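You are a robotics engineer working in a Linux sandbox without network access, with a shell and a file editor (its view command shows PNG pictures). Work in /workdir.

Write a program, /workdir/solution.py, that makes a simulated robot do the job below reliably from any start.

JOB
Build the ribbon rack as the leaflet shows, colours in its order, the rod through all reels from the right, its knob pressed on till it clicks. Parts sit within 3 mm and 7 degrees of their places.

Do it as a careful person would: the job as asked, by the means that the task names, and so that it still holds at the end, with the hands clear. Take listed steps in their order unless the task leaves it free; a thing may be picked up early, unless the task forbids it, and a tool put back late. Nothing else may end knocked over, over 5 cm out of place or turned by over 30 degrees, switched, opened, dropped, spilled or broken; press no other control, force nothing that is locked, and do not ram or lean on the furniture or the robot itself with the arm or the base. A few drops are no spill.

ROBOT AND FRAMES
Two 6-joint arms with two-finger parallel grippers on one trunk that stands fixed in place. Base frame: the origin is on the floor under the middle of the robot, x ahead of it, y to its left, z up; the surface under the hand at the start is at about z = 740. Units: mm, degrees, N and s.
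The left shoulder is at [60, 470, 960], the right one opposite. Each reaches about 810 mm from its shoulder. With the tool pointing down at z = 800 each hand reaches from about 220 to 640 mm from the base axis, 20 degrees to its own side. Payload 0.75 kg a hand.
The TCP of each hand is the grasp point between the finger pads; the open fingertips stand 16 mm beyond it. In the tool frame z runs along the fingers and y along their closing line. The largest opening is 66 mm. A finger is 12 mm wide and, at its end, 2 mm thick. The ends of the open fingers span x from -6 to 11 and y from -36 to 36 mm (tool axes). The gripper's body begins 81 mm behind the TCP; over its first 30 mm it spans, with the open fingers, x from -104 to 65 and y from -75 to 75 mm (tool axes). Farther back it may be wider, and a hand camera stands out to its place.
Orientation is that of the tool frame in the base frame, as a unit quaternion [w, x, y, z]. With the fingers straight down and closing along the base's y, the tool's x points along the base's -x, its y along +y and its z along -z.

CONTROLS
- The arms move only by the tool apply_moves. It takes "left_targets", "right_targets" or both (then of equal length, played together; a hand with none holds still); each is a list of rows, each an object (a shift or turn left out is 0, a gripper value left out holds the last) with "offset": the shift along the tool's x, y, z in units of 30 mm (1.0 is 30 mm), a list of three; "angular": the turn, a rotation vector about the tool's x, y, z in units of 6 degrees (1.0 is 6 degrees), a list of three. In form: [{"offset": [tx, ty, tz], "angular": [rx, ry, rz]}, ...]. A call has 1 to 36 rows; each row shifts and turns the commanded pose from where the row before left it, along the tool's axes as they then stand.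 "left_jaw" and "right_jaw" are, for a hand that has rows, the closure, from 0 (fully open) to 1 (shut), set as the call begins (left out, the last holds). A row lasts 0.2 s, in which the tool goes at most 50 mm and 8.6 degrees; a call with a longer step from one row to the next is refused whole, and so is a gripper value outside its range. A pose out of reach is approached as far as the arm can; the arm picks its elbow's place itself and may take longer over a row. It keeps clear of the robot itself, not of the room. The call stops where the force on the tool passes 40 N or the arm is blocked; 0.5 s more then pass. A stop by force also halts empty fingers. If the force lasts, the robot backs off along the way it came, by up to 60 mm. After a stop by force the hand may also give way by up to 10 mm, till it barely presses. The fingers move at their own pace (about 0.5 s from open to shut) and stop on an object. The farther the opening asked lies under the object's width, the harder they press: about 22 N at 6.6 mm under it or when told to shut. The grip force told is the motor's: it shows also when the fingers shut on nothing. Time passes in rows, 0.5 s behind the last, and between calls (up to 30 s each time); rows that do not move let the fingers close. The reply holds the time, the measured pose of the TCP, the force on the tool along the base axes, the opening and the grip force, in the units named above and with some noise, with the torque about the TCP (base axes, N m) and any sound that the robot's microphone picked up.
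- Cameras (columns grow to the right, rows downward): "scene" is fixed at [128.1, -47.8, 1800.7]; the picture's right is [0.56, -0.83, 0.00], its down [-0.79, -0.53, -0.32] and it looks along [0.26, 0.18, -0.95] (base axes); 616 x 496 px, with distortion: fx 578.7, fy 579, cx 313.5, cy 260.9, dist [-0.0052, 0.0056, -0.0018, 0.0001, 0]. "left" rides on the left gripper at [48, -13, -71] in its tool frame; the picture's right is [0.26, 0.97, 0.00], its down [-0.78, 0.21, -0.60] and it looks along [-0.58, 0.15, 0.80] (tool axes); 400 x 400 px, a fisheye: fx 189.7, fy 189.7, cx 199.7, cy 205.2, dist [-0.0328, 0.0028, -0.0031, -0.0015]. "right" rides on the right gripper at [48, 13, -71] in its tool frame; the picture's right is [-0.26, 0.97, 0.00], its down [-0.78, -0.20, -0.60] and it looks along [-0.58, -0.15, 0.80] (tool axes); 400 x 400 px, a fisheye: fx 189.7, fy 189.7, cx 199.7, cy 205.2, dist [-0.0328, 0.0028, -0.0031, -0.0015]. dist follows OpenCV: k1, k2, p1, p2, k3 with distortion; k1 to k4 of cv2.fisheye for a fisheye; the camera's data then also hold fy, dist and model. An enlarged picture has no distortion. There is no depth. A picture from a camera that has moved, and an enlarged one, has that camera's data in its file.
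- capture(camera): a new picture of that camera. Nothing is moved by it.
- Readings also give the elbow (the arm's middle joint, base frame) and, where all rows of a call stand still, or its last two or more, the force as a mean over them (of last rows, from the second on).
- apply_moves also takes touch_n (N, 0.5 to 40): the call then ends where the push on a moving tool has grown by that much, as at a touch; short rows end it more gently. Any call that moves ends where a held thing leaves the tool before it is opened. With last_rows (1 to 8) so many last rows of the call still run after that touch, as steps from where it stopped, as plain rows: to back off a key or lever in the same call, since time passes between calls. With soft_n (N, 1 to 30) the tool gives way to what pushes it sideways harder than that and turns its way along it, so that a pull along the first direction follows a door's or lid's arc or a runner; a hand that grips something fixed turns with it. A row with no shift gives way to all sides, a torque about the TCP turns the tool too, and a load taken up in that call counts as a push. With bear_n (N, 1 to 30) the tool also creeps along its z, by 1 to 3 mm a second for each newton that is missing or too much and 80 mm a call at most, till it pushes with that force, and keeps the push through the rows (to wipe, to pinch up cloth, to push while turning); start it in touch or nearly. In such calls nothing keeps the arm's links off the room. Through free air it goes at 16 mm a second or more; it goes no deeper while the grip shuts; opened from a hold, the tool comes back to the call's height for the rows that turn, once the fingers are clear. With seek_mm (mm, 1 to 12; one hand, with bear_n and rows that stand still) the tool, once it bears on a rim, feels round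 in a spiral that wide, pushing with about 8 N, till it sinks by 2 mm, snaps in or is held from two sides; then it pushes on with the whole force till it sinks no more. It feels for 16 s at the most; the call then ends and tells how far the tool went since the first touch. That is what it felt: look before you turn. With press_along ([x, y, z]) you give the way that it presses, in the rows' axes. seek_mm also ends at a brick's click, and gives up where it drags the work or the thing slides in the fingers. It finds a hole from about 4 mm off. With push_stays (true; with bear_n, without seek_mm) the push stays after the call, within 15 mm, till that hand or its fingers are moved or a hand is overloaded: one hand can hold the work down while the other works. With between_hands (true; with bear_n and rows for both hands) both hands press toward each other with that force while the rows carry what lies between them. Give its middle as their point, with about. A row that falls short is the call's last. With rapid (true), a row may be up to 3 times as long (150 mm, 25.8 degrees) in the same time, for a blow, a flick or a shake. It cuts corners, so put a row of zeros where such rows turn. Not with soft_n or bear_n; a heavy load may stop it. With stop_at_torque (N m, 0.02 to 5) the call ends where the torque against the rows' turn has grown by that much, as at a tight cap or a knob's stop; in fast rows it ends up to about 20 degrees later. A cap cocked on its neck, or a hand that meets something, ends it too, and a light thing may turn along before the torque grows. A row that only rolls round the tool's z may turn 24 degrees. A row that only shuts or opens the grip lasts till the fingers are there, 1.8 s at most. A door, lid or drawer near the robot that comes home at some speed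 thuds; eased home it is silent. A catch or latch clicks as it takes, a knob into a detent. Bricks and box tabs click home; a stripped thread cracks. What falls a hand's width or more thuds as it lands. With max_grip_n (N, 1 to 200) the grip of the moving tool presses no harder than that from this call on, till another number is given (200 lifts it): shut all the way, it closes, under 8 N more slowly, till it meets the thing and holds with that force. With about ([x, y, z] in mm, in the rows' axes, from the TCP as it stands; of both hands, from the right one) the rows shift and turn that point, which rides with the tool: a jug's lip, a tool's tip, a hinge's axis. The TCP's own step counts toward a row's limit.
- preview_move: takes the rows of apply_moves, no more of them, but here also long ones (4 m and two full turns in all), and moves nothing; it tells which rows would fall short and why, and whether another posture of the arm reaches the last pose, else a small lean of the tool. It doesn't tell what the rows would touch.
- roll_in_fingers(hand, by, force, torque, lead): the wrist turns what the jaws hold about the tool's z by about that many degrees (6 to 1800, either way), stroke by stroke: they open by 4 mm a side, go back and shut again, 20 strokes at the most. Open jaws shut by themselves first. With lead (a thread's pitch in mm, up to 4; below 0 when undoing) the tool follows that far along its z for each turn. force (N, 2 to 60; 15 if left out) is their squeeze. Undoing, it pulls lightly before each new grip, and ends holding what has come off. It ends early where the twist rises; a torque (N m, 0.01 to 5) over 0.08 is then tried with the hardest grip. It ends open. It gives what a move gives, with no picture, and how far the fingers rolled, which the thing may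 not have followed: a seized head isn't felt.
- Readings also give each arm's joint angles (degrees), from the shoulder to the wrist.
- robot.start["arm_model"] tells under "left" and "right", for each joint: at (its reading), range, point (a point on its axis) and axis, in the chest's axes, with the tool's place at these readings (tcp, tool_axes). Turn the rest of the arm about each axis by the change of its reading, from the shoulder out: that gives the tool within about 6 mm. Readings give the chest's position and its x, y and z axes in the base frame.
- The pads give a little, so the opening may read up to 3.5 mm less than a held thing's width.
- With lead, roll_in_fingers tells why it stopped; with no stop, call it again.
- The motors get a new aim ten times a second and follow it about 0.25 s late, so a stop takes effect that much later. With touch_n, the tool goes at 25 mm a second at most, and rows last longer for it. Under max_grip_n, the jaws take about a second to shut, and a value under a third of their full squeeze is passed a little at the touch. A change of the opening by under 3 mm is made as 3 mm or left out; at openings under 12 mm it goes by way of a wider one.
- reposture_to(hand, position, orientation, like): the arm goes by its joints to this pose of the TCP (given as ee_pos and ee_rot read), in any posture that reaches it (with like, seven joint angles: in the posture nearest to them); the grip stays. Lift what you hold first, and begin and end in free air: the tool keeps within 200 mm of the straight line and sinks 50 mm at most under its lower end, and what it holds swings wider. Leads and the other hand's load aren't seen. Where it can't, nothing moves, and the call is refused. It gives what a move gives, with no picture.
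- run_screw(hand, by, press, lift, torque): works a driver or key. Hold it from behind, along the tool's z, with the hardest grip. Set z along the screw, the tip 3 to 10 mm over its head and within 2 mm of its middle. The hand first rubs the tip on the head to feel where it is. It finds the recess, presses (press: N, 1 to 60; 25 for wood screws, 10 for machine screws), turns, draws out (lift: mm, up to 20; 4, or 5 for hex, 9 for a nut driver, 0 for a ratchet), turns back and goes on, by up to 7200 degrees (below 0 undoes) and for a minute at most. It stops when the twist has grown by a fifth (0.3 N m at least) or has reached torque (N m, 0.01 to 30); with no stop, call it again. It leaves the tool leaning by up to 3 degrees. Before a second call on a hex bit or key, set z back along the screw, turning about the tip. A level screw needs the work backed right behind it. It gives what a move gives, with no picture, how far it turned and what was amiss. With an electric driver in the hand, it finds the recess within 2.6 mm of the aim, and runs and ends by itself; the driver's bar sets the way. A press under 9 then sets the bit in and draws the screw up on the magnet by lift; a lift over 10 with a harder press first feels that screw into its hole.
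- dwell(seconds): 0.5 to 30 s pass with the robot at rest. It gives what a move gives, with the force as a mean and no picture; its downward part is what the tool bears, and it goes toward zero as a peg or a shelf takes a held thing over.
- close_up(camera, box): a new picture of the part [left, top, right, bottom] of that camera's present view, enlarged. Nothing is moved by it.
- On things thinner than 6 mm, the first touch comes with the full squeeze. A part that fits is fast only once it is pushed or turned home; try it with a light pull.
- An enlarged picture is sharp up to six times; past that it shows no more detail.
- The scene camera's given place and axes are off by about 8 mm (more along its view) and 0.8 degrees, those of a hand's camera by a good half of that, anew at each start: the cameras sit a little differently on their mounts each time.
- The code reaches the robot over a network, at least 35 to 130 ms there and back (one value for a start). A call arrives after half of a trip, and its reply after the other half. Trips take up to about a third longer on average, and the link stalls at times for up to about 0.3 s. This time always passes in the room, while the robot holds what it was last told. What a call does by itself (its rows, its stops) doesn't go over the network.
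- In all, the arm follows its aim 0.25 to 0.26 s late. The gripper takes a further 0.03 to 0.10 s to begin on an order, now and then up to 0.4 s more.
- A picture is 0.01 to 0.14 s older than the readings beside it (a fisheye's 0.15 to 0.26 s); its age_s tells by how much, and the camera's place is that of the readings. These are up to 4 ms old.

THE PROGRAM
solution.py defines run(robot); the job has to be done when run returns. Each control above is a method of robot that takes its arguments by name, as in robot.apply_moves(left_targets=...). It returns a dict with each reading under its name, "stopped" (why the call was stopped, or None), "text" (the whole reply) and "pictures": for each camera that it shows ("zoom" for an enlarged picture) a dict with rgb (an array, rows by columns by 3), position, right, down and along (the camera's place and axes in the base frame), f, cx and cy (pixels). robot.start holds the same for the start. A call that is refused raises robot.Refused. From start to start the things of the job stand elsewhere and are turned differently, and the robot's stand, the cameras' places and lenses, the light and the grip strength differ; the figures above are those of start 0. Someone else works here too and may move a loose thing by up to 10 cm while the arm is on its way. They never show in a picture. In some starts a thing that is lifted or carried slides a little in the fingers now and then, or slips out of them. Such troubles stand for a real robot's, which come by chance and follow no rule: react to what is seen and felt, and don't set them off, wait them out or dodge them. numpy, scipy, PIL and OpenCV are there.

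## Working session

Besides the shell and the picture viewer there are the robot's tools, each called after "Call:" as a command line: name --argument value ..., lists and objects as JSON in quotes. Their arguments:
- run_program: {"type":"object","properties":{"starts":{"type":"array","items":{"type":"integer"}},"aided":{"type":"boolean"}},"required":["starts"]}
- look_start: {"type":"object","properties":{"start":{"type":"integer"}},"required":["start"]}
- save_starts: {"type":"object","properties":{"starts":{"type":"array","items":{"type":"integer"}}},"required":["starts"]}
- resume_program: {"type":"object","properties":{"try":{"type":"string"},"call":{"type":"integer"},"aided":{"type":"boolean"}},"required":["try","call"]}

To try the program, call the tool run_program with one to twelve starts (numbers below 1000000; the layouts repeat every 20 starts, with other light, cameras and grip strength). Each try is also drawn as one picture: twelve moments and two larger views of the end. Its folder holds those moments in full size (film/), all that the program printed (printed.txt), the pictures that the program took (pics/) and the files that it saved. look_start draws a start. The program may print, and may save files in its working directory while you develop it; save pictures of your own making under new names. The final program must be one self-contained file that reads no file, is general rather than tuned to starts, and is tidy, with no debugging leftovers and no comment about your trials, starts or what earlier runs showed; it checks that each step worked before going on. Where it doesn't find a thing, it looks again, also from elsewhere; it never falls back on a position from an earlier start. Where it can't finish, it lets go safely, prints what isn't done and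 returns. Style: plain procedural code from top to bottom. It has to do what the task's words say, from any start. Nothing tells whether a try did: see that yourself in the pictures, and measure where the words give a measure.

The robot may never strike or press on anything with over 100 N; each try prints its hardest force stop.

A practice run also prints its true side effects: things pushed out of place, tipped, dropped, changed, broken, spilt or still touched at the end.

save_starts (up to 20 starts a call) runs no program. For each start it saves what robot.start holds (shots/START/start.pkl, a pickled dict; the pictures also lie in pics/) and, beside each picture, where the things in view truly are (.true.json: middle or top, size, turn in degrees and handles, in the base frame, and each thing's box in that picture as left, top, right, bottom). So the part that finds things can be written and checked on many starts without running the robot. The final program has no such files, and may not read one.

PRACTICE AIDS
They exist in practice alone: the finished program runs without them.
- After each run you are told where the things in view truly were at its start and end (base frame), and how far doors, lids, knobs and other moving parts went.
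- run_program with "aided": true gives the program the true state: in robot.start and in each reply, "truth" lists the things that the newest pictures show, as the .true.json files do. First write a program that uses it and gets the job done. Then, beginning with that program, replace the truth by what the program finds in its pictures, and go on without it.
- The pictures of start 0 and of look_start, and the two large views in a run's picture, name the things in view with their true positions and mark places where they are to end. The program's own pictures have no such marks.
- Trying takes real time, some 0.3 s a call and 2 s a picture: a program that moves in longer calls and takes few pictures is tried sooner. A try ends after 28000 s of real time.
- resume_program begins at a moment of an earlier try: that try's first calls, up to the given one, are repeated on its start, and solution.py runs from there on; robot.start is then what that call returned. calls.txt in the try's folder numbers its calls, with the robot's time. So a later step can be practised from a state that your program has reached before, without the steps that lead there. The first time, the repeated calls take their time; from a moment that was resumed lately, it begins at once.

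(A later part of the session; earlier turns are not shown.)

```bash
cd /workdir/dev; cat src/find.py
```

```text
# ---------------------------------------------------------------- finding things
# A colour is its brightness and its two colour differences, each against the table's, and how far
# its brightness may stray.

COLOURS = {"pink": (0.08, 0.35, 0.06, 0.35), "wood": (-0.05, 0.21, 0.3, 0.6), "gold": (-0.2, 0.22, 0.42, 0.4),
           "brown": (-0.55, 0.31, 0.25, 0.3), "black": (-0.85, 0.02, 0, 0.35), "white": (0.3, 0.015, 0.04, 0.17),
           "grey": (0, 0, 0, 0.3), "red": (-0.4, 1.1, 0.3, 0.4), "yellow": (-0.05, 0.19, 0.77, 0.4),
           "green": (-0.34, -0.54, 0.11, 0.4), "blue": (-0.34, -0.33, -0.5, 0.4), "purple": (-0.23, 0.39, -0.31, 0.4)}
RIBBONS = ["red", "yellow", "green", "blue", "purple"]
COLOURS_OF = {"leaflet": ["white"], "base": ["pink"], "knob": ["black"], "bar": ["brown"], "rod": ["gold"], "reel": RIBBONS}
BACKGROUND = np.array([(x, y, TABLE) for x in range(550, 900, 10) for y in range(-300, 400, 10)])
STABLE = {"end": [shift(), turn(EY, 90), turn(EY, -90), turn(EX, 90), turn(EX, -90), turn(EX, 180)],
          "divider": [shift(), turn(EY, 90), turn(EX, 90)], "reel": [shift(), turn(EY, 90)],
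          "knob": [turn(EY, 90), turn(EY, -90), shift()], "rod": [turn(EY, -2.6)]}


def stable_lies(kind, step):
    """The ways in which a thing can lie on a level surface, with its middle at the origin."""
    yaws = np.arange(-130, -50, step) if kind == "leaflet" else np.arange(0, 360, step)
    return [turn(EZ, yaw) @ lie @ pose(-BODIES[kind]["centre"]) for lie in STABLE.get(kind, [shift()]) for yaw in yaws]


def tumbled_lies(kind):
    """The ways in which a fallen part can lean on other things."""
    most, step = (20, 8) if kind in ("rod", "bar") else (81, 18)
    return [turn(EZ, yaw) @ turn(EY, pitch) @ turn(EX, roll) @ pose(-BODIES[kind]["centre"])
            for pitch in np.arange(-most if kind in ("end", "knob", "rod") else 0, most + 1, step)
            for yaw in np.arange(0, 360, step / np.cos(np.radians(pitch)))
            for roll in (np.arange(0, 360, step) if kind in ("end", "divider") else [0])]


def against_table(view, back):
    """A picture's colours, taken against the table's."""
    pixels = project(view, apply(back, WORKTOP[::7]))
    inside = in_picture(view, pixels)
    seen = sample(view["layers"], pixels[None])[0, inside if inside.any() else ~inside]
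    return view["layers"] - np.median(seen[seen[:, 0] >= np.percentile(seen[:, 0], 40)], axis=0)


def likeness(layers, colours):
    """How much each pixel looks like one of the colours, from 0 to 1."""
    misfits = []
    for light, a, b, stray in (COLOURS[colour] for colour in colours):
        hue = 0.06 + 0.25 * np.hypot(a, b)
        misfits.append(np.sum(((layers - [light, a, b]) / [stray, hue, hue]) ** 2, axis=-1))
    return cv2.GaussianBlur((1 / (1 + np.min(misfits, axis=0) ** 2)).astype(np.float32), (0, 0), 1)


def relief(w):
    """How high the known things stand over each spot of the worktop."""
    top = np.zeros(len(WORKTOP))
    for name in set(w["things"]) - {held(w, hand) for hand in SIDE}:
        back = inv(where(w, name))
        for planes, _, _ in shape_of(name)["solids"]:
            rate = planes[:, :3] @ back[:3, 2]
            rate[np.abs(rate) < 1e-6] = 1e-6
            levels = -(apply(back, WORKTOP) @ planes[:, :3].T + planes[:, 3]) / rate
            high, low = levels[:, rate > 0].min(axis=1), levels[:, rate < 0].max(axis=1)
            top = np.where(high > low, np.maximum(top, high), top)
    return top.reshape(WORKTOP_CELLS)


def map_at(chart, points):
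    """The values that a map of the worktop has under some points."""
    cells = np.rint((points[..., :2] - WORKTOP[0, :2]) / 5).astype(int)
    return chart[np.clip(cells[..., 0], 0, chart.shape[0] - 1), np.clip(cells[..., 1], 0, chart.shape[1] - 1)]


def uncovered(view, back, bodies):
    """Which pixels show none of the bodies."""
    clear = np.ones(view["light"].shape, np.float32)
    for body, T in bodies:
        seen = apply(back @ T, body["skin"])
        seen = seen[seen[:, 2] > 0.3 * np.linalg.norm(seen, axis=1)]
        if len(seen) > 2:
            cv2.fillConvexPoly(clear, cv2.convexHull(project(view, seen).astype(np.int32)), 0)
    return clear


def unknown_edges(w, camera, view):
    """The edges in a picture that no known thing accounts for."""
    back, known = inv(where(w, camera + " camera")), np.zeros((8,) + view["light"].shape, np.uint8)
    for name in w["things"]:
        T = back @ where(w, name)
        points, tangents, _ = visible_edges(view, shape_of(name), T, screens(w, camera, name))
        pixels, normals, _ = linearise(view, T, points, tangents)
        for k in (-1, 0, 1):
            known[(direction_bins(normals) + k) % 8, *np.rint(pixels[:, ::-1].T).astype(int)] = 1
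    return edge_maps(view, 5, [1 - cv2.dilate(layer, np.ones((5, 5), np.uint8)) for layer in known])


def cut_like(old, view):
    """An older picture of a fixed camera, cut like a new one."""
    scale = view["f"] / old["f"]
    M = np.array([[scale, 0, view["cx"] - scale * old["cx"]], [0, scale, view["cy"] - scale * old["cy"]]])
    return prepare(dict(view, rgb=cv2.warpAffine(old["rgb"], M, view["light"].shape[::-1], borderMode=cv2.BORDER_REPLICATE)))


def clues_to(w, camera, view, name, colours):
    """Maps of a wide picture: where it has a thing's colours, and edges, that are new or not accounted for."""
    back = inv(where(w, camera + " camera"))
    layers, compared = against_table(view, back), camera == "scene" and "overview" in w
    hands = [load_of(w, hand, where(w, hand))[:len(FINGERS) if hand == camera else None] for hand in SIDE]
    clear = uncovered(view, back, standing(w, ("base", "leaflet")[:1 + compared]) + hands[0] + hands[1])
    shade, edges = likeness(layers, colours), unknown_edges(w, camera, view)
    if compared:
        old, elsewhere = cut_like(w["overview"], view), uncovered(view, back, [(body_of(name), w["surveyed"][name])])
        change = np.linalg.norm(layers - against_table(old, back), axis=2)
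        shade *= 1 - elsewhere * np.clip(1 - change / 0.15, 0, 0.85)
        edges = np.maximum(edges - elsewhere * edge_maps(old, 5), 0)
    return {"view": view, "back": back, "filling": shade * (0.35 + 0.65 * clear), "around": shade * clear, "edges": edges}


def probes(view, shape, T, count=48):
    """Points on the edges that a shape at T shows (with their directions in the picture), just inside
    its outline, and just outside."""
    eye = inv(T)[:3, 3]
    points, tangents, _ = outline(shape, eye)
    some = np.random.default_rng(0).permutation(len(points))[:8 * count]
    some = some[~hidden(points[some], eye, shape["solids"])]
    points, tangents = points[some], tangents[some]
    aside = np.cross(points - eye, tangents)
    aside *= np.resize([1, -1, 1.7, -1.7, 2.6, -2.6], len(aside))[:, None] / (np.linalg.norm(aside, axis=1, keepdims=True) + 1e-9)
    inner, outer = points + 3.5 * aside, points + 5.5 * aside
    inner = inner[hidden(2 * inner - eye, eye, shape["solids"], 0)]
    outer = outer[~hidden(2 * outer - eye, eye, shape["solids"], 4)]
    normals = linearise(view, T, points[:count], tangents[:count])[1]
    return points[:count], direction_bins(normals), inner[:count], outer[:count]


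def mean_under(view, seen, image, *layer):
    """The mean of an image under each row of points (camera frame)."""
    pixels = project(view, seen)
    inside = in_picture(view, pixels, 0)
    columns, rows = np.rint(np.moveaxis(pixels, 2, 0) * inside).astype(int)
    return (image[(*layer, rows, columns)] * inside).sum(axis=1) / np.maximum(inside.sum(axis=1), 0.7 * seen.shape[1] + 1)


def rating(clues, shape, lie, places):
    """How well a shape, in a lie at each of some neighbouring places, covers its colour and lies on edges."""
    view, back = clues["view"], clues["back"]
    T = back @ pose(places.mean(axis=0)) @ lie
    on, bins, inner, outer = probes(view, shape, T)
    on, inner, outer = (apply(back, places)[:, None] + apply(lie, p) @ back[:3, :3].T for p in (on, inner, outer))
    sizes = np.ptp(shape["corners"], axis=0)
    faces = sizes.prod() / sizes
    shown = np.abs(unit(inv(T)[:3, 3] - shape["corners"].mean(axis=0))) @ faces / np.linalg.norm(faces)
    colour = mean_under(view, inner, clues["filling"]) - 0.8 * mean_under(view, outer, clues["around"])
    return np.sqrt(shown) * colour * (0.2 + mean_under(view, on, clues["edges"], bins))


def colour_over(clues, spots, rise, image):
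    return mean_under(clues["view"], apply(clues["back"], spots + np.outer(rise, EZ))[:, None], image)


def likely_poses(clues, heights, shape, skin, lies, spots):
    """The poses, each a lie set down over a spot, that rate best, with their ratings."""
    rise = -apply(lies[0], skin)[:, 2].min() + map_at(heights, spots)
    spots = spots[colour_over(clues, spots, rise, cv2.dilate(cv2.blur(clues["filling"], (5, 5)), np.ones((9, 9)))) > 0.12]
    found, tiles = [], (spots[:, :2] - spots[:, :2].min(axis=0, initial=1e3)) // 200 @ [1, 10]
    for tile in np.unique(tiles):
        for lie in lies:
            places, feet = spots[tiles == tile], apply(lie, skin)
            places[:, 2] += (map_at(heights, places[:, None] + feet) - feet[:, 2]).max(axis=1)
            scores = rating(clues, shape, lie, places)
            found += [(scores[k], pose(places[k]) @ lie) for k in np.argsort(-scores)[:2]]
    return found


def blotches(clues, heights, size):
    """The spots round each of the three places that have most of the colour sought."""
    pixels = int(0.8 * size * clues["view"]["f"] / abs(inv(clues["back"])[2, 3] - TABLE))
    strength = colour_over(clues, WORKTOP, heights.ravel() + 10, cv2.blur(clues["filling"], (pixels, pixels)))
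    for _ in range(3):
        far = np.linalg.norm(WORKTOP - WORKTOP[np.argmax(strength)], axis=1)
        strength[far < 1.2 * size] = 0
        yield WORKTOP[far < 0.8 * size]


def unsteady(heights, body, T):
    """How far the middle of a body lies beyond all the points that bear it, and how deep it lies in things (mm)."""
    points = apply(T, body["skin"])
    over, under = (points[:, 2] - TABLE - map_at(grow(heights, np.ones((3, 3))), points) for grow in (cv2.dilate, cv2.erode))
    beyond = (points[over < 5] - apply(T, body["centre"]))[:, :2] @ ring(0, 0, 0, 1, 16)[:, 1:].T
    return max(0, beyond.min(axis=0, initial=30).max()) + np.clip(-under.min() - 5, 0, 30)


def best_pose(w, camera, view, name, parent, options, shape=None, aside=np.inf, doubt=lambda T: 0):
    """Tries a thing in several poses, each with its spread, and keeps the one that the picture shows best.
    Returns its lead over the worst."""
    merits = []
    for T, spread in options:
        hang(w, name, parent, T, spread)
        fit = match(w, camera, view, name, shape, aside)
        merits.append(fit["match"] - 0.003 * np.linalg.slogdet(spread)[1] - doubt(where(w, camera + " camera") @ fit["pose"])
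                      if fit else -1)
    hang(w, name, parent, *options[int(np.argmax(merits))])
    return np.ptp(merits)


def guesses(clues, heights, name, shape, hints):
    """Lists of poses to try a thing in, each with its spread: one list for each place, the likeliest first.
    Hints are the poses that it has had; a part that has them may also have tumbled."""
    kind, body = kind_of(name), body_of(name)
    size, loose = np.clip(np.linalg.norm(body["half"]), 33, 150), name in SEAT
    step, ground = 650 / size, BACKGROUND if kind == "leaflet" else WORKTOP
    skin = np.unique(np.vstack([shape["corners"], body["skin"][::5]]).round(1), axis=0) if loose else body["skin"][:8]
    options = [(score + 0.03, T, True) for score, T in likely_poses(clues, heights, shape, skin, stable_lies(kind, step), ground)]
    for spots in blotches(clues, heights, size) if hints else ():
        options += [(score * (1 - 0.004 * (apply(T, body["centre"])[2] - TABLE)), T, False)
                    for score, T in likely_poses(clues, heights, shape, skin, tumbled_lies(kind), spots)]
    options += [(0.11 + abs(rating(clues, shape, T, np.zeros((1, 3)))[0]), T, False) for T in hints]
    options = sorted((option for option in options if option[0] > 0.1), key=lambda option: -option[0])
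    flip = pose(body["centre"]) @ turn(EZ, 180) @ pose(-body["centre"])
    while options:
        middles = np.array([apply(clues["back"] @ T, body["centre"]) for _, T, _ in options])
        here, tries = np.linalg.norm(np.cross(middles, unit(middles[0])), axis=1) < max(40, 0.6 * size), []
        for (_, T, stable), near in zip(options, here):
            if near and len(tries) < (20 if loose else 8) and all(np.abs(apply(T - U, skin)).max() > max(9, 0.2 * size) for U, _ in tries):
                level = stable and name != "leaflet" and (over_table([(body, T)]) < 1 or name == "bar")
                tries += [(U, upright_spread(U, 60, *((0.3, 0.1) if level else (6, 1 if stable else 7)), 0.6 * step, body["centre"]))
                          for U in (T, T @ flip)[:1 if loose or name == "leaflet" else 2]]
        yield tries
        options = [option for option, near in zip(options, here) if not near]


def sightings(w, camera, name, shape, colours, hints):
    """Seeks a thing in a wide picture and checks the likeliest places in enlarged ones. Pauses at each that shows it."""
    view = snap(w, camera, np.vstack([WORKTOP, BACKGROUND + 250 * EZ if name == "leaflet" else WORKTOP + 60 * EZ]), 0)
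    for other in ("stand", "base", "rest"):
        if other in w["things"]:
            observe(w, camera, view, other, 0.45)
    clues, heights, margin = clues_to(w, camera, view, name, colours), relief(w), 0.02 if camera == "scene" else 0.1

    def doubt(T):
        return 0.006 * unsteady(heights, body_of(name), T) - 0.3 * rating(clues, shape, T, np.zeros((1, 3)))[0] if name in SEAT else 0

    for _, tries in zip(range(6), guesses(clues, heights, name, shape, hints)):
        zoom = snap(w, camera, np.vstack([apply(T, shape["corners"]) for T, _ in tries]), margin)
        best_pose(w, camera, zoom, name, None, tries, shape, 8, doubt)
        if observe(w, camera, zoom, name, 0.45, shape, 8) and not any(
                np.linalg.norm(middle_of(w, other) - middle_of(w, name)) < 8 for other in w["things"] if other != name):
            if observe(w, camera, snap(w, camera, apply(where(w, name), shape["corners"]), margin), name, 0.45, shape):
                yield
        forget(w, name)


def cameras(w, name):
    """The scene camera, and then the free hands' cameras as they are taken over the table, first to where a thing was."""
    near = np.array([*middle_of(w, name)[:2], TABLE] if name in w["value"] else [370, 0, TABLE])
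    stand_clear(w)
    yield "scene"
    points = [np.array([x, y, TABLE]) for x in (290, 440) for y in (-330, -110, 110, 330)]
    for point in [near] + sorted(points, key=lambda point: np.linalg.norm(point - near)):
        hand = "left" if point[1] > -20 else "right"
        if not held(w, hand) and viewpoints(w, hand, point, 210):
            park(w, other_hand(hand))
            watch(w, hand, point, [1 if name == "leaflet" else 0.2, 0, -1], distances=(210,))
            yield hand


def confirm(w, name):
    """Looks at a fallen part from up to three sides. Tells whether it is there in two pictures."""
    point = middle_of(w, name)
    hand = max(SIDE, key=lambda hand: len(viewpoints(w, hand, point, 170)) * (not held(w, hand)))
    ready(w, hand)
    around = [other for other in ("stand", "base", "cradle", "rest") if np.linalg.norm(middle_of(w, other) - point) < 170]
    seen = []
    for yaw in yaw_of(where(w, name)) + np.array([45, 225, 135]):
        if seen.count(True) < 2 and seen.count(False) < 2:
            watch(w, hand, point, tool_turn(yaw, 38)[:3, 2])
            seen.append(look(w, hand, corners_of(w, name), around + [name], 0.25)[-1])
    return seen.count(True) == 2


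def find(w, name):
    """Looks for a thing, with all that stands on it, until a camera shows it."""
    load = [other for other in w["parent"] if w["parent"][other] == name]
    shape = joined([(shape_of(name), np.zeros(3))] + [(shape_of(other), w["value"][other][:3, 3]) for other in load])
    colours = [c for other in [name] + load for c in w["colour"].get(other) or COLOURS_OF.get(kind_of(other), ["wood"])]
    hints = [where(w, name), w["surveyed"][name], where(w, "base") @ SEAT[name]] if name in SEAT and "surveyed" in w else []
    forget(w, name)
    for camera in cameras(w, name):
        for _ in sightings(w, camera, name, shape, colours, hints):
            if not hints or confirm(w, name):
                w["things"] += load
                return
            stand_clear(w)
    raise Trouble("no camera shows the " + name)


def views_of(w, name):
    """Enlarged pictures of a thing and of what stands on it, from one camera after another."""
    for camera in cameras(w, name):
        points = np.vstack([corners_of(w, other) for other in w["things"] if name in (other, w["parent"][other])])
        view = snap(w, camera, points, 0.02 if camera == "scene" else 0.1)
        if observe(w, camera, view, name):
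            yield camera, view
    raise Trouble("no camera shows the %s well enough" % name)


def ribbons_on(w, name, patches):
    """The ribbon colour of each of five patches of points on a thing. Four of them have to show."""
    for camera, view in views_of(w, name):
        pixels = project(view, apply(between(w, camera + " camera", name), patches))
        hues = sample(view["layers"], pixels)[..., 1:] * in_picture(view, pixels)[..., None]
        fits = np.array([np.mean(hues @ unit(COLOURS[colour][1:3]) > 0.85 * np.linalg.norm(hues, axis=2) + 0.02, axis=1)
                         for colour in RIBBONS]).T
        order = linear_sum_assignment(-fits)[1]
        if np.sum(fits[np.arange(5), order] > 0.2) >= 4:
            return [RIBBONS[k] for k in order]


def tell_ends(w, spread):
    """Finds which way round each end is in the stand."""
    unsure = ["end 0", "end 1"]
    for camera, view in views_of(w, "stand"):
        for name in list(unsure):
            lead = best_pose(w, camera, view, name, "stand", [(w["value"][name] @ F, spread) for F in FLIPS])
            if lead > 0.04 and observe(w, camera, view, name, 0.4):
                unsure.remove(name)
        if not unsure:
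            return


def map_table(w):
    """Maps how far each spot lies inside what is surely table: what looks like it, and what lies between the things."""
    view, back = w["overview"], inv(where(w, "scene camera"))
    bare = mean_under(view, apply(back, WORKTOP)[:, None], likeness(against_table(view, back), ["grey"])) > 0.3
    fence = ConvexHull(np.vstack([corners_of(w, name)[:, :2] for name in w["things"]])).equations
    table = bare | ((WORKTOP[:, :2] @ fence[:, :2].T + fence[:, 2]).max(axis=1) < 0)
    table = cv2.morphologyEx(table.reshape(WORKTOP_CELLS).astype(np.uint8), cv2.MORPH_CLOSE, np.ones((5, 5), np.uint8))
    w["table"] = 5 * cv2.distanceTransform(np.pad(table, 1), cv2.DIST_L2, 3)[1:-1, 1:-1]


def survey(w):
    """Finds all the things, and reads the order of the colours from the leaflet's view from above."""
    w["things"] = []
    find(w, "leaflet")
    stripes = [[on_leaflet(66 + 18.4 * k + dx, up) for dx in (-2, 0, 2) for up in range(40, 62, 3)] for k in range(5)]
    order = ribbons_on(w, "leaflet", stripes)
    in_slot, on_rails = spread_of([0.3, 0.7, 0.1], [0.1, 0.4, 0.3]), spread_of([1.5, 0.4, 0.3], [0.01, 0.5, 1])
    for name, x in zip(("end 0", "divider 3", "divider 2", "divider 1", "divider 0", "end 1"), range(-100, 101, 40)):
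        believe(w, name, shift(x, 0, 6), in_slot, "stand")
    places = [shift(x, 0, 38) for x in range(-108, 109, 54)]
    for name, T in zip(REELS, places):
        believe(w, name, T, on_rails, "cradle")
    believe(w, "rod", shift(70, 30, 20), spread_of([3, 2, 0.3], [0.01, 0.2, 1.5]), "rest")
    for name in ("base", "stand", "cradle", "rest", "bar", "knob"):
        find(w, name)
    tell_ends(w, in_slot)
    bands = [apply(T, ring(0, 0, 0, 27.5, 48)[6:19]) for T in places]
    for colour, T in zip(ribbons_on(w, "cradle", bands), places):
        hang(w, REELS[order.index(colour)], "cradle", T, on_rails)
    w["colour"] = {name: [colour] for name, colour in zip(REELS, order)}
    observe(w, *next(views_of(w, "rest")), "rod")
    stand_clear(w)
    w["overview"] = snap(w, "scene", np.vstack([WORKTOP, WORKTOP + 60 * EZ]), 0)
    w["surveyed"] = {name: where(w, name) for name in w["things"]}
    map_table(w)
```

```bash
cd /workdir/dev; cat src/grip.py src/handle.py
```

```text
# ---------------------------------------------------------------- gripping
# A grip is the tool's pose in the frame of a thing. A span is the thing's thickness between the
# fingers, and how far they open to take it.

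SPANS = {"base": (42, 58), "end": (9, 25), "divider": (4, 20), "reel": (55, 66), "rod": (24, 42), "knob": (24, 44),
         "bar": (12, 25)}
EDGEWISE = {"end": (7.5, 14.5), "divider": (60, 66)}
SHAFT = (8, 22)
GRIP_SLIP = spread_of([0.8, 0.2, 0.8], [0.6, 2.5, 0.6])
ROLLS = [turn(EX, a) for a in range(0, 360, 10)]
FLIPS = [shift(), turn(EZ, 180)]
SYMMETRY = {"end": [shift()], "divider": FLIPS, "rod": ROLLS, "knob": ROLLS,
            "reel": [F @ R for F in FLIPS for R in ROLLS], "bar": [F @ R for F in FLIPS for R in ROLLS[::9]]}


def tool_turn(yaw, tilt):
    """The tool pointing down and then tipped towards yaw; the camera is on the side it is tipped away from."""
    return turn(EZ, yaw) @ turn(EY, 180 - tilt)


def grip_at(point, yaw, tilt):
    return shift(*point) @ tool_turn(yaw, tilt) @ shift(*-PINCH)


def span(name, grip):
    kind = kind_of(name)
    if kind == "rod" and apply(grip, PINCH)[0] < -12:
        return SHAFT
    return EDGEWISE[kind] if kind in EDGEWISE and abs(grip[0, 1]) < 0.7 else SPANS[kind]


def above(T, mm):
    """A tool pose backed off from what lies between its fingers, as nearly upwards as they allow."""
    up = EZ - T[2, 1] * T[:3, 1]
    return pose(mm * unit(up - (1 - np.linalg.norm(up)) * T[:3, 2])) @ T


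def lost(w, name):
    """Notes that a thing has to be looked for, and returns the trouble to raise."""
    forget(w, name)
    w["lost"].append(name)
    return Trouble("the %s is not where it was" % name)


def look(w, hand, points, names, margin=0.08):
    """Takes a picture of some points and tells which of the things named it shows."""
    view = snap(w, hand, points, margin)
    return [observe(w, hand, view, name) for name in names]


def expect(w, hand, points, names, margin=0.08):
    """Takes a picture that has to show the last thing named; the first, which bears the others, may have slid.
    Else the first that it lacks is lost."""
    view = snap(w, hand, points, margin)
    for least in (0.35, 0.45):
        seen = [observe(w, hand, view, name, least) for name in names]
        if seen[-1]:
            return view
        jostle(w, names[0], 6, 2)
    raise lost(w, names[seen.index(False)])


def blocking(w, hand, T):
    """The share of the table that an arm hides from the scene camera."""
    joints = np.vstack([chain(hand, joints_for(hand, T)[0])[1][1:4], T[:3, 3]])
    eye = where(w, "scene camera")[:3, 3]
    arm, rays = np.linspace(joints[:-1], joints[1:], 6).reshape(-1, 3) - eye, WORKTOP[::37] - eye
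    return np.mean(np.linalg.norm(np.cross(rays[:, None], arm), axis=2).min(axis=1) < 75 * np.linalg.norm(rays, axis=1))


def park(w, hand):
    """Takes a hand out of the way, unless it holds the rod."""
    outer, inner = (shift(x, y * SIDE[hand], 1060) @ tool_turn(yaw * SIDE[hand], 0) for x, y, yaw in ((215, 530, 20), (110, 270, -70)))
    goal = inner if blocking(w, hand, inner) < blocking(w, hand, outer) - 0.12 else outer
    if held(w, hand) != "rod" and np.linalg.norm((where(w, hand) - goal)[:3, 3]) > 60:
        travel(w, hand, goal, None if held(w, hand) else 66)


def stand_clear(w):
    for hand in SIDE:
        park(w, hand)


def viewpoints(w, hand, point, distance=125, also=()):
    """Free tool poses from which a hand's camera sees a point, the plainest postures first."""
    others = in_the_way(w, hand) + list(also)
    poses = [shift(*point) @ tool_turn(yaw, tilt) @ shift(-15, 0, -distance)
             for yaw in range(-180, 180, 20) for tilt in (-20, 0, 20, 40)]
    poses = [T for T in poses if min(room_at(hand, T), room_at(hand, raised(T, 30))) > 8 and gap(load_of(w, hand, T, 66), others) >= 30]
    return sorted(poses, key=lambda T: np.abs(joints_for(hand, T)[0] - [0, 0, 0, 0, 1.2, 0])[3:].sum())


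def watch(w, hand, point, direction, also=(), distances=(135, 170)):
    """Takes a hand's camera to where it sees a point most nearly along a direction."""
    poses = [T for distance in distances for T in viewpoints(w, hand, point, distance, also)]
    if not poses:
        raise Trouble("the %s hand has no place to look from" % hand)
    travel(w, hand, max(poses, key=lambda T: unit(point - apply(T, w["mount"][hand][:3, 3])) @ unit(direction)), 66)


def calibrate(w, hand):
    """Learns a hand's errors from its own fingers and from a large thing seen in several postures."""
    for name in ("base", "stand", "rest", "cradle"):
        poses, used = viewpoints(w, hand, where(w, name)[:3, 3] + 15 * EZ) if name in w["things"] else [], []
        if len(poses) > 5:
            break
    else:
        raise Trouble("the %s hand has nothing to take its bearings from" % hand)
    fingers = False
    for _ in range(4):
        wrists = [joints_for(hand, T)[0][3:] * [1.5, 2, 0.7] for T in poses]
        k = int(np.argmax([min((np.linalg.norm(q - u) for u in used), default=0) for q in wrists]))
        travel(w, hand, poses[k], 66, margin=30)
        used.append(wrists[k])
        tips = apply(where(w, hand), box_corners((0, 10), (-36, 36), (-15, 16)))
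        fingers = fingers or observe(w, hand, snap(w, hand, tips, 0.08), hand, 0.62 - 0.06 * len(used))
        expect(w, hand, corners_of(w, name), [name], 0.12)
    if not fingers:
        raise Trouble("the %s camera does not show the fingers" % hand)
    w["calibrated"].append(hand)


def ready(w, hand):
    """Gets the other hand out of the way. Tells whether this hand's errors were learnt before; if not, learns them."""
    park(w, other_hand(hand))
    if hand in w["calibrated"]:
        return True
    calibrate(w, hand)
    return False


def firm(w, hand, thickness):
    return max(1.0, thickness - 6) < opening(w, hand) < thickness + 4


def check_grip(w, hand):
    name = held(w, hand)
    if name and not firm(w, hand, span(name, inv(w["value"][name]))[0]):
        hang(w, name, None, where(w, name), spread_of(5, 5))
        lost(w, name)
        raise Trouble("the %s has slipped out of the fingers" % name)


def slip_of(w, name):
    """How a thing may shift between the fingers, in the thing's own frame."""
    A = seen_from(shift(*-PINCH) @ w["value"][name])
    return A @ GRIP_SLIP @ A.T


def see_held(w, camera, view, name):
    """Finds how a thing now sits in the fingers."""
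    for size, least in ((0.5, 0.35 if kind_of(name) == "divider" else 0.45), (8, 0.35), (40, 0.4)):
        loosen(w, name, size * slip_of(w, name))
        if observe(w, camera, view, name, least):
            return
    raise Trouble("the camera does not show the %s in the fingers" % name)


def grasp(w, hand, name, grip, limits=(1.5, 1.2, 1.5), twin=np.eye(4)):
    """Closes a hand on a thing. The twin is the turn, one that leaves the thing looking the same,
    in whose frame the grip is given."""
    thickness, width = span(name, grip)
    names = [w["parent"][name], name] if w["parent"][name] else [name]

    def goal():
        return where(w, name) @ twin @ grip

    planned = gap(gripper(goal(), width), standing(w, (name,)), 2)
    travel(w, hand, above(goal(), 45), width)
    expect(w, hand, corners_of(w, name), names, 0.2)
    if gap(gripper(goal(), width), standing(w, (name,))) < planned - 3:
        raise Trouble("the %s needs another grip where it is now" % name)
    move(w, hand, [above(goal(), mm) for mm in (33, 0)])
    if miss(w, hand, goal(), PINCH)[0][2] < -6:
        raise lost(w, name)
    expect(w, hand, corners_of(w, name), names, 0.2)
    settle(w, hand, goal(), where(w, hand), limits)
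    set_jaw(w, hand, 0)
    if not firm(w, hand, thickness):
        raise lost(w, name)
    hang(w, name, hand, between(w, hand, name) @ twin, spread_of(0.5, 0.5))


def release(w, hand, T=None):
    """Lets a thing go, on the table at the pose T or else in the rack."""
    name = held(w, hand)
    width = span(name, inv(w["value"][name]))[1]
    if T is None:
        hang(w, name, "base", between(w, "base", name), spread_of(1.5, 1.5))
    else:
        leave_at(w, name, T, 4, 3)
    set_jaw(w, hand, width)


def jostle(w, name, mm=1.0, degrees=0.6):
    """Allows for a thing having slid on the table."""
    loosen(w, name, upright_spread(where(w, name), mm, 0.02, 0.01, degrees))


def carrying(w, hand, T):
    """The tool pose at which the thing in a hand has the pose T."""
    return T @ inv(w["value"][held(w, hand)])


def ease(hand, T, width, others):
    """How well a hand gets to a pose among other things: 23 at best, below 0 where it is cramped."""
    if T[2, 2] > -0.45:
        return -1000.0
    room = min(room_at(hand, T), room_at(hand, above(T, 45)))
    if room < 0:
        return room - 100
    bodies = gripper(T, width)
    return min(room / 2, 8) + 3 * min(gap(bodies, others, 5), over_table(bodies[:4]) + 2, over_table(bodies[4:]) - 1) - 2 * abs(T[2, 1])


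def easiest(hand, name, T, grip, others):
    """The ease of a grip on a thing at the pose T, and the twin that gives it."""
    width = span(name, grip)[1]
    return max(((ease(hand, T @ S @ grip, width, others), S) for S in SYMMETRY[kind_of(name)]), key=lambda option: option[0])


# ---------------------------------------------------------------- shifting loose parts about

GRIPS = {"end": [grip_at((0, 0, 66), 90, tilt) for tilt in (22, 28, 34, 16, 40, 46, 51)],
         "divider": [grip_at((0, 0, 62), 90, tilt) for tilt in (22, 28, 34, 16, 40, 46)],
         "reel": [grip_at((0, 0, 1), 0, tilt) for tilt in (8, 14, 0, -8)],
         "reel 0": [grip_at((3, 0, 1), 0, tilt) for tilt in (-5, 0, 5, 10)],
         "reel 4": [grip_at((-3, 0, 1), 0, tilt) for tilt in (15, 20, 10)],
         "rod": [grip_at((9, 0, 0), 180, tilt) for tilt in (25, 15, 35)],
         "knob": [turn(EY, -90) @ grip_at((0, 0, 2), 0, tilt) for tilt in (42, 38, 34, 55, 62)],
         "bar": [grip_at((0, 0, 2.5), 0, tilt) for tilt in (15, 25, 5, 35)]}


def fitting_grips(name):
    """The hand that fits a part, and the grips that it can do that with, the best first."""
    return "right" if name in ("rod", "bar") else "left", GRIPS.get(name) or GRIPS[kind_of(name)]


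def any_grips(kind):
    """All the ways to hold a part: plates by the rim, or edgewise with the fingertips level with their far face."""
    if kind in EDGEWISE:
        centre, half = BODIES[kind]["centre"], BODIES[kind]["half"]
        rim = [shift(*centre + (half - 14) * turn(EX, a)[:3, 2]) @ turn(EX, a) @ grip_at((0, 0, 0), yaw, 0)
               for a in range(0, 360, 15) for yaw in (90, -90)]
        y, z = (-42.25, 72.3) if kind == "end" else (0, 44)
        return rim + [grip_at((side * (half[0] - 7.4 * np.cos(np.radians(tilt - 45))), y, z), 90 - 90 * way * side, way * tilt)
                      for tilt in (45, 52, 38, 70, 90) for side in (1, -1) for way in (1, -1)]
    tilts = sorted(np.arange(-180, 180, 7.5) if kind in ("reel", "knob") else (-30, -10, 10, 30), key=lambda tilt: abs(tilt - 15))
    return [grip_at((x, 0, 0), yaw, tilt) @ shift(z=-2.5 * (kind == "bar"))
            for x in {"rod": (-45, 9, -80, -120), "bar": (0, 35, 70)}.get(kind, [0]) for tilt in tilts for yaw in (0, 180)]


def open_spots(w, name, others):
    """Spots of the table, and how good each is for a part: roomy, in easy reach and near."""
    spots = WORKTOP[np.all(WORKTOP[:, :2] % 20 == 0, axis=1) & (map_at(w["table"], WORKTOP) > 20)]
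    reach = ARM_REACH - np.min([np.linalg.norm(spots + HAND * EZ - shoulder, axis=1) for shoulder in SHOULDER.values()], axis=0)
    room = np.array([gap([(BODIES["knob"], pose(spot))], others, 70) for spot in spots])
    return spots, np.minimum(room, np.maximum(2 * reach, reach)) - 0.06 * np.linalg.norm(spots - middle_of(w, name), axis=1)


def free_places(w, name, others):
    """Poses in which a part can lie on the best spots of the table."""
    spots, merits = open_spots(w, name, others)
    body, spots, places = body_of(name), spots[np.argsort(-merits)], []
    for _ in range(14):
        for spot in spots[:1]:
            places += [raised(pose(spot) @ lie, -apply(lie, body["skin"])[:, 2].min()) for lie in stable_lies(kind_of(name), 30)]
            spots = spots[np.linalg.norm(spots - spot, axis=1) > 65]
    return [T for T in places if map_at(w["table"], apply(T, body["skin"])).min() > 0 and gap([(body, T)], others, 15) > 12]


def plan_shift(w, name, others, handy):
    """The first of the fewest moves, each a grip and a place, after which a part lies handy."""
    holder, places = w["parent"][name], free_places(w, name, others)
    holds = [(hand, grip) for grip in any_grips(kind_of(name)) for hand in SIDE if held(w, hand) in (None, name)]
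    if holder in SIDE:
        queue = [(holder, inv(w["value"][name]), None, None)]
    else:
        around = standing(w, (name,))
        options = [(*easiest(hand, name, where(w, name), grip, around), hand, grip) for hand, grip in holds]
        queue = [(hand, grip, twin, None) for score, twin, hand, grip in sorted(options, key=lambda o: -round(o[0] / 3)) if score > 0]
    for hand, grip, twin, first in queue:
        width = span(name, grip)[1]
        reached = [ease(hand, T @ grip, width, others) > 12 for T in places]
        for T in (T for T, ok in zip(places, reached) if ok):
            move_on = first or (hand, grip, twin, T)
            if handy(T):
                return move_on
            usable = [ease(h, T @ g, span(name, g)[1], others) > 12 for h, g in holds]
            queue += [(*hold, None, move_on) for hold, ok in zip(holds, usable) if ok]
            holds = [hold for hold, ok in zip(holds, usable) if not ok]
        places = [T for T, ok in zip(places, reached) if not ok]
    if holder in SIDE:
        raise Trouble("there is no place to put the %s down" % name)
    return None


def plan_drag(w, name, others):
    """A hand, its pose with the closed fingertips on top of a part, and the best free way from there."""
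    body, T, middle = body_of(name), where(w, name), middle_of(w, name)
    rates = body["planes"][:, :3] @ T[2, :3]
    top = middle + EZ * np.min(-(body["planes"] @ [*body["centre"], 1])[rates > 0.01] / rates[rates > 0.01])
    spots, merits = open_spots(w, name, others)
    ways = [(merit + 4 * min(gap([(body, pose(share * way + 4 * EZ) @ T)], others, 0) for share in np.linspace(0.2, 1, 5)), way)
            for way, merit in zip((spots - middle) * [1, 1, 0], merits) if 30 < np.linalg.norm(way) < 260]
    touches = [shift(*top + 5.2 * np.sin(np.radians(tilt)) * EZ) @ tool_turn(yaw, tilt) @ shift(-PINCH[0], 0, -16)
               for tilt in (0, 20, 35, 48, 60) for yaw in range(-180, 180, 20)]
    around = standing(w, (name,))
    touches = [(hand, U) for U in touches for hand in SIDE if not held(w, hand) and ease(hand, U, 0, around) > 12]
    for _, way in sorted(ways, key=lambda option: -option[0]):
        for hand, U in touches:
            if min(ease(hand, pose(share * way) @ U, 0, around) for share in (0.3, 0.6, 1)) > 8:
                return hand, U, way
    raise lost(w, name)


def drag(w, name, others):
    """Draws a part that no hand can grip towards open table. It has to be looked for afterwards."""
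    hand, touch, way = plan_drag(w, name, others)
    touch = inv(where(w, name)) @ touch
    ready(w, hand)
    travel(w, hand, above(where(w, name) @ touch, 45), 30)
    expect(w, hand, corners_of(w, name), [name], 0.2)
    move(w, hand, [raised(where(w, name) @ touch, 12)], 40, 0)
    settle(w, hand, raised(where(w, name) @ touch, 12), shift(), (2, 2, 3), degrees=3)
    pressed, trouble = raised(where(w, name) @ touch, -7), lost(w, name)
    move(w, hand, [pressed, pose(way) @ pressed], 30)
    raise trouble


def put_down(w, hand, T):
    name = held(w, hand)
    travel(w, hand, raised(carrying(w, hand, T), 25))
    check_grip(w, hand)
    see_held(w, hand, snap(w, hand, corners_of(w, name), 0.1), name)
    move(w, hand, [raised(carrying(w, hand, T), 7)], 30)
    settle(w, hand, raised(carrying(w, hand, T), 7), shift(), (4, 4, 3), degrees=1)
    move(w, hand, [raised(carrying(w, hand, T), -1.5)], 20)
    release(w, hand, T)
    move(w, hand, [above(where(w, hand), 45)])
    expect(w, hand, corners_of(w, name), [name], 0.15)


def shift_part(w, name, taken=()):
    """Puts a part down elsewhere or another way up, or drags it, on its way to lying handy for the hand that fits it."""
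    fitter, grips = fitting_grips(name)
    others = standing(w, (name,)) + list(taken)
    plan = plan_shift(w, name, others, lambda T: any(easiest(fitter, name, T, grip, others)[0] > 15 for grip in grips))
    hand, grip, twin, T = plan or drag(w, name, others)
    if held(w, hand) != name:
        ready(w, hand)
        grasp(w, hand, name, grip, (1.5, 0.8, 0.8), twin)
        move(w, hand, [raised(where(w, hand), 30)], 40)
    put_down(w, hand, T)
```

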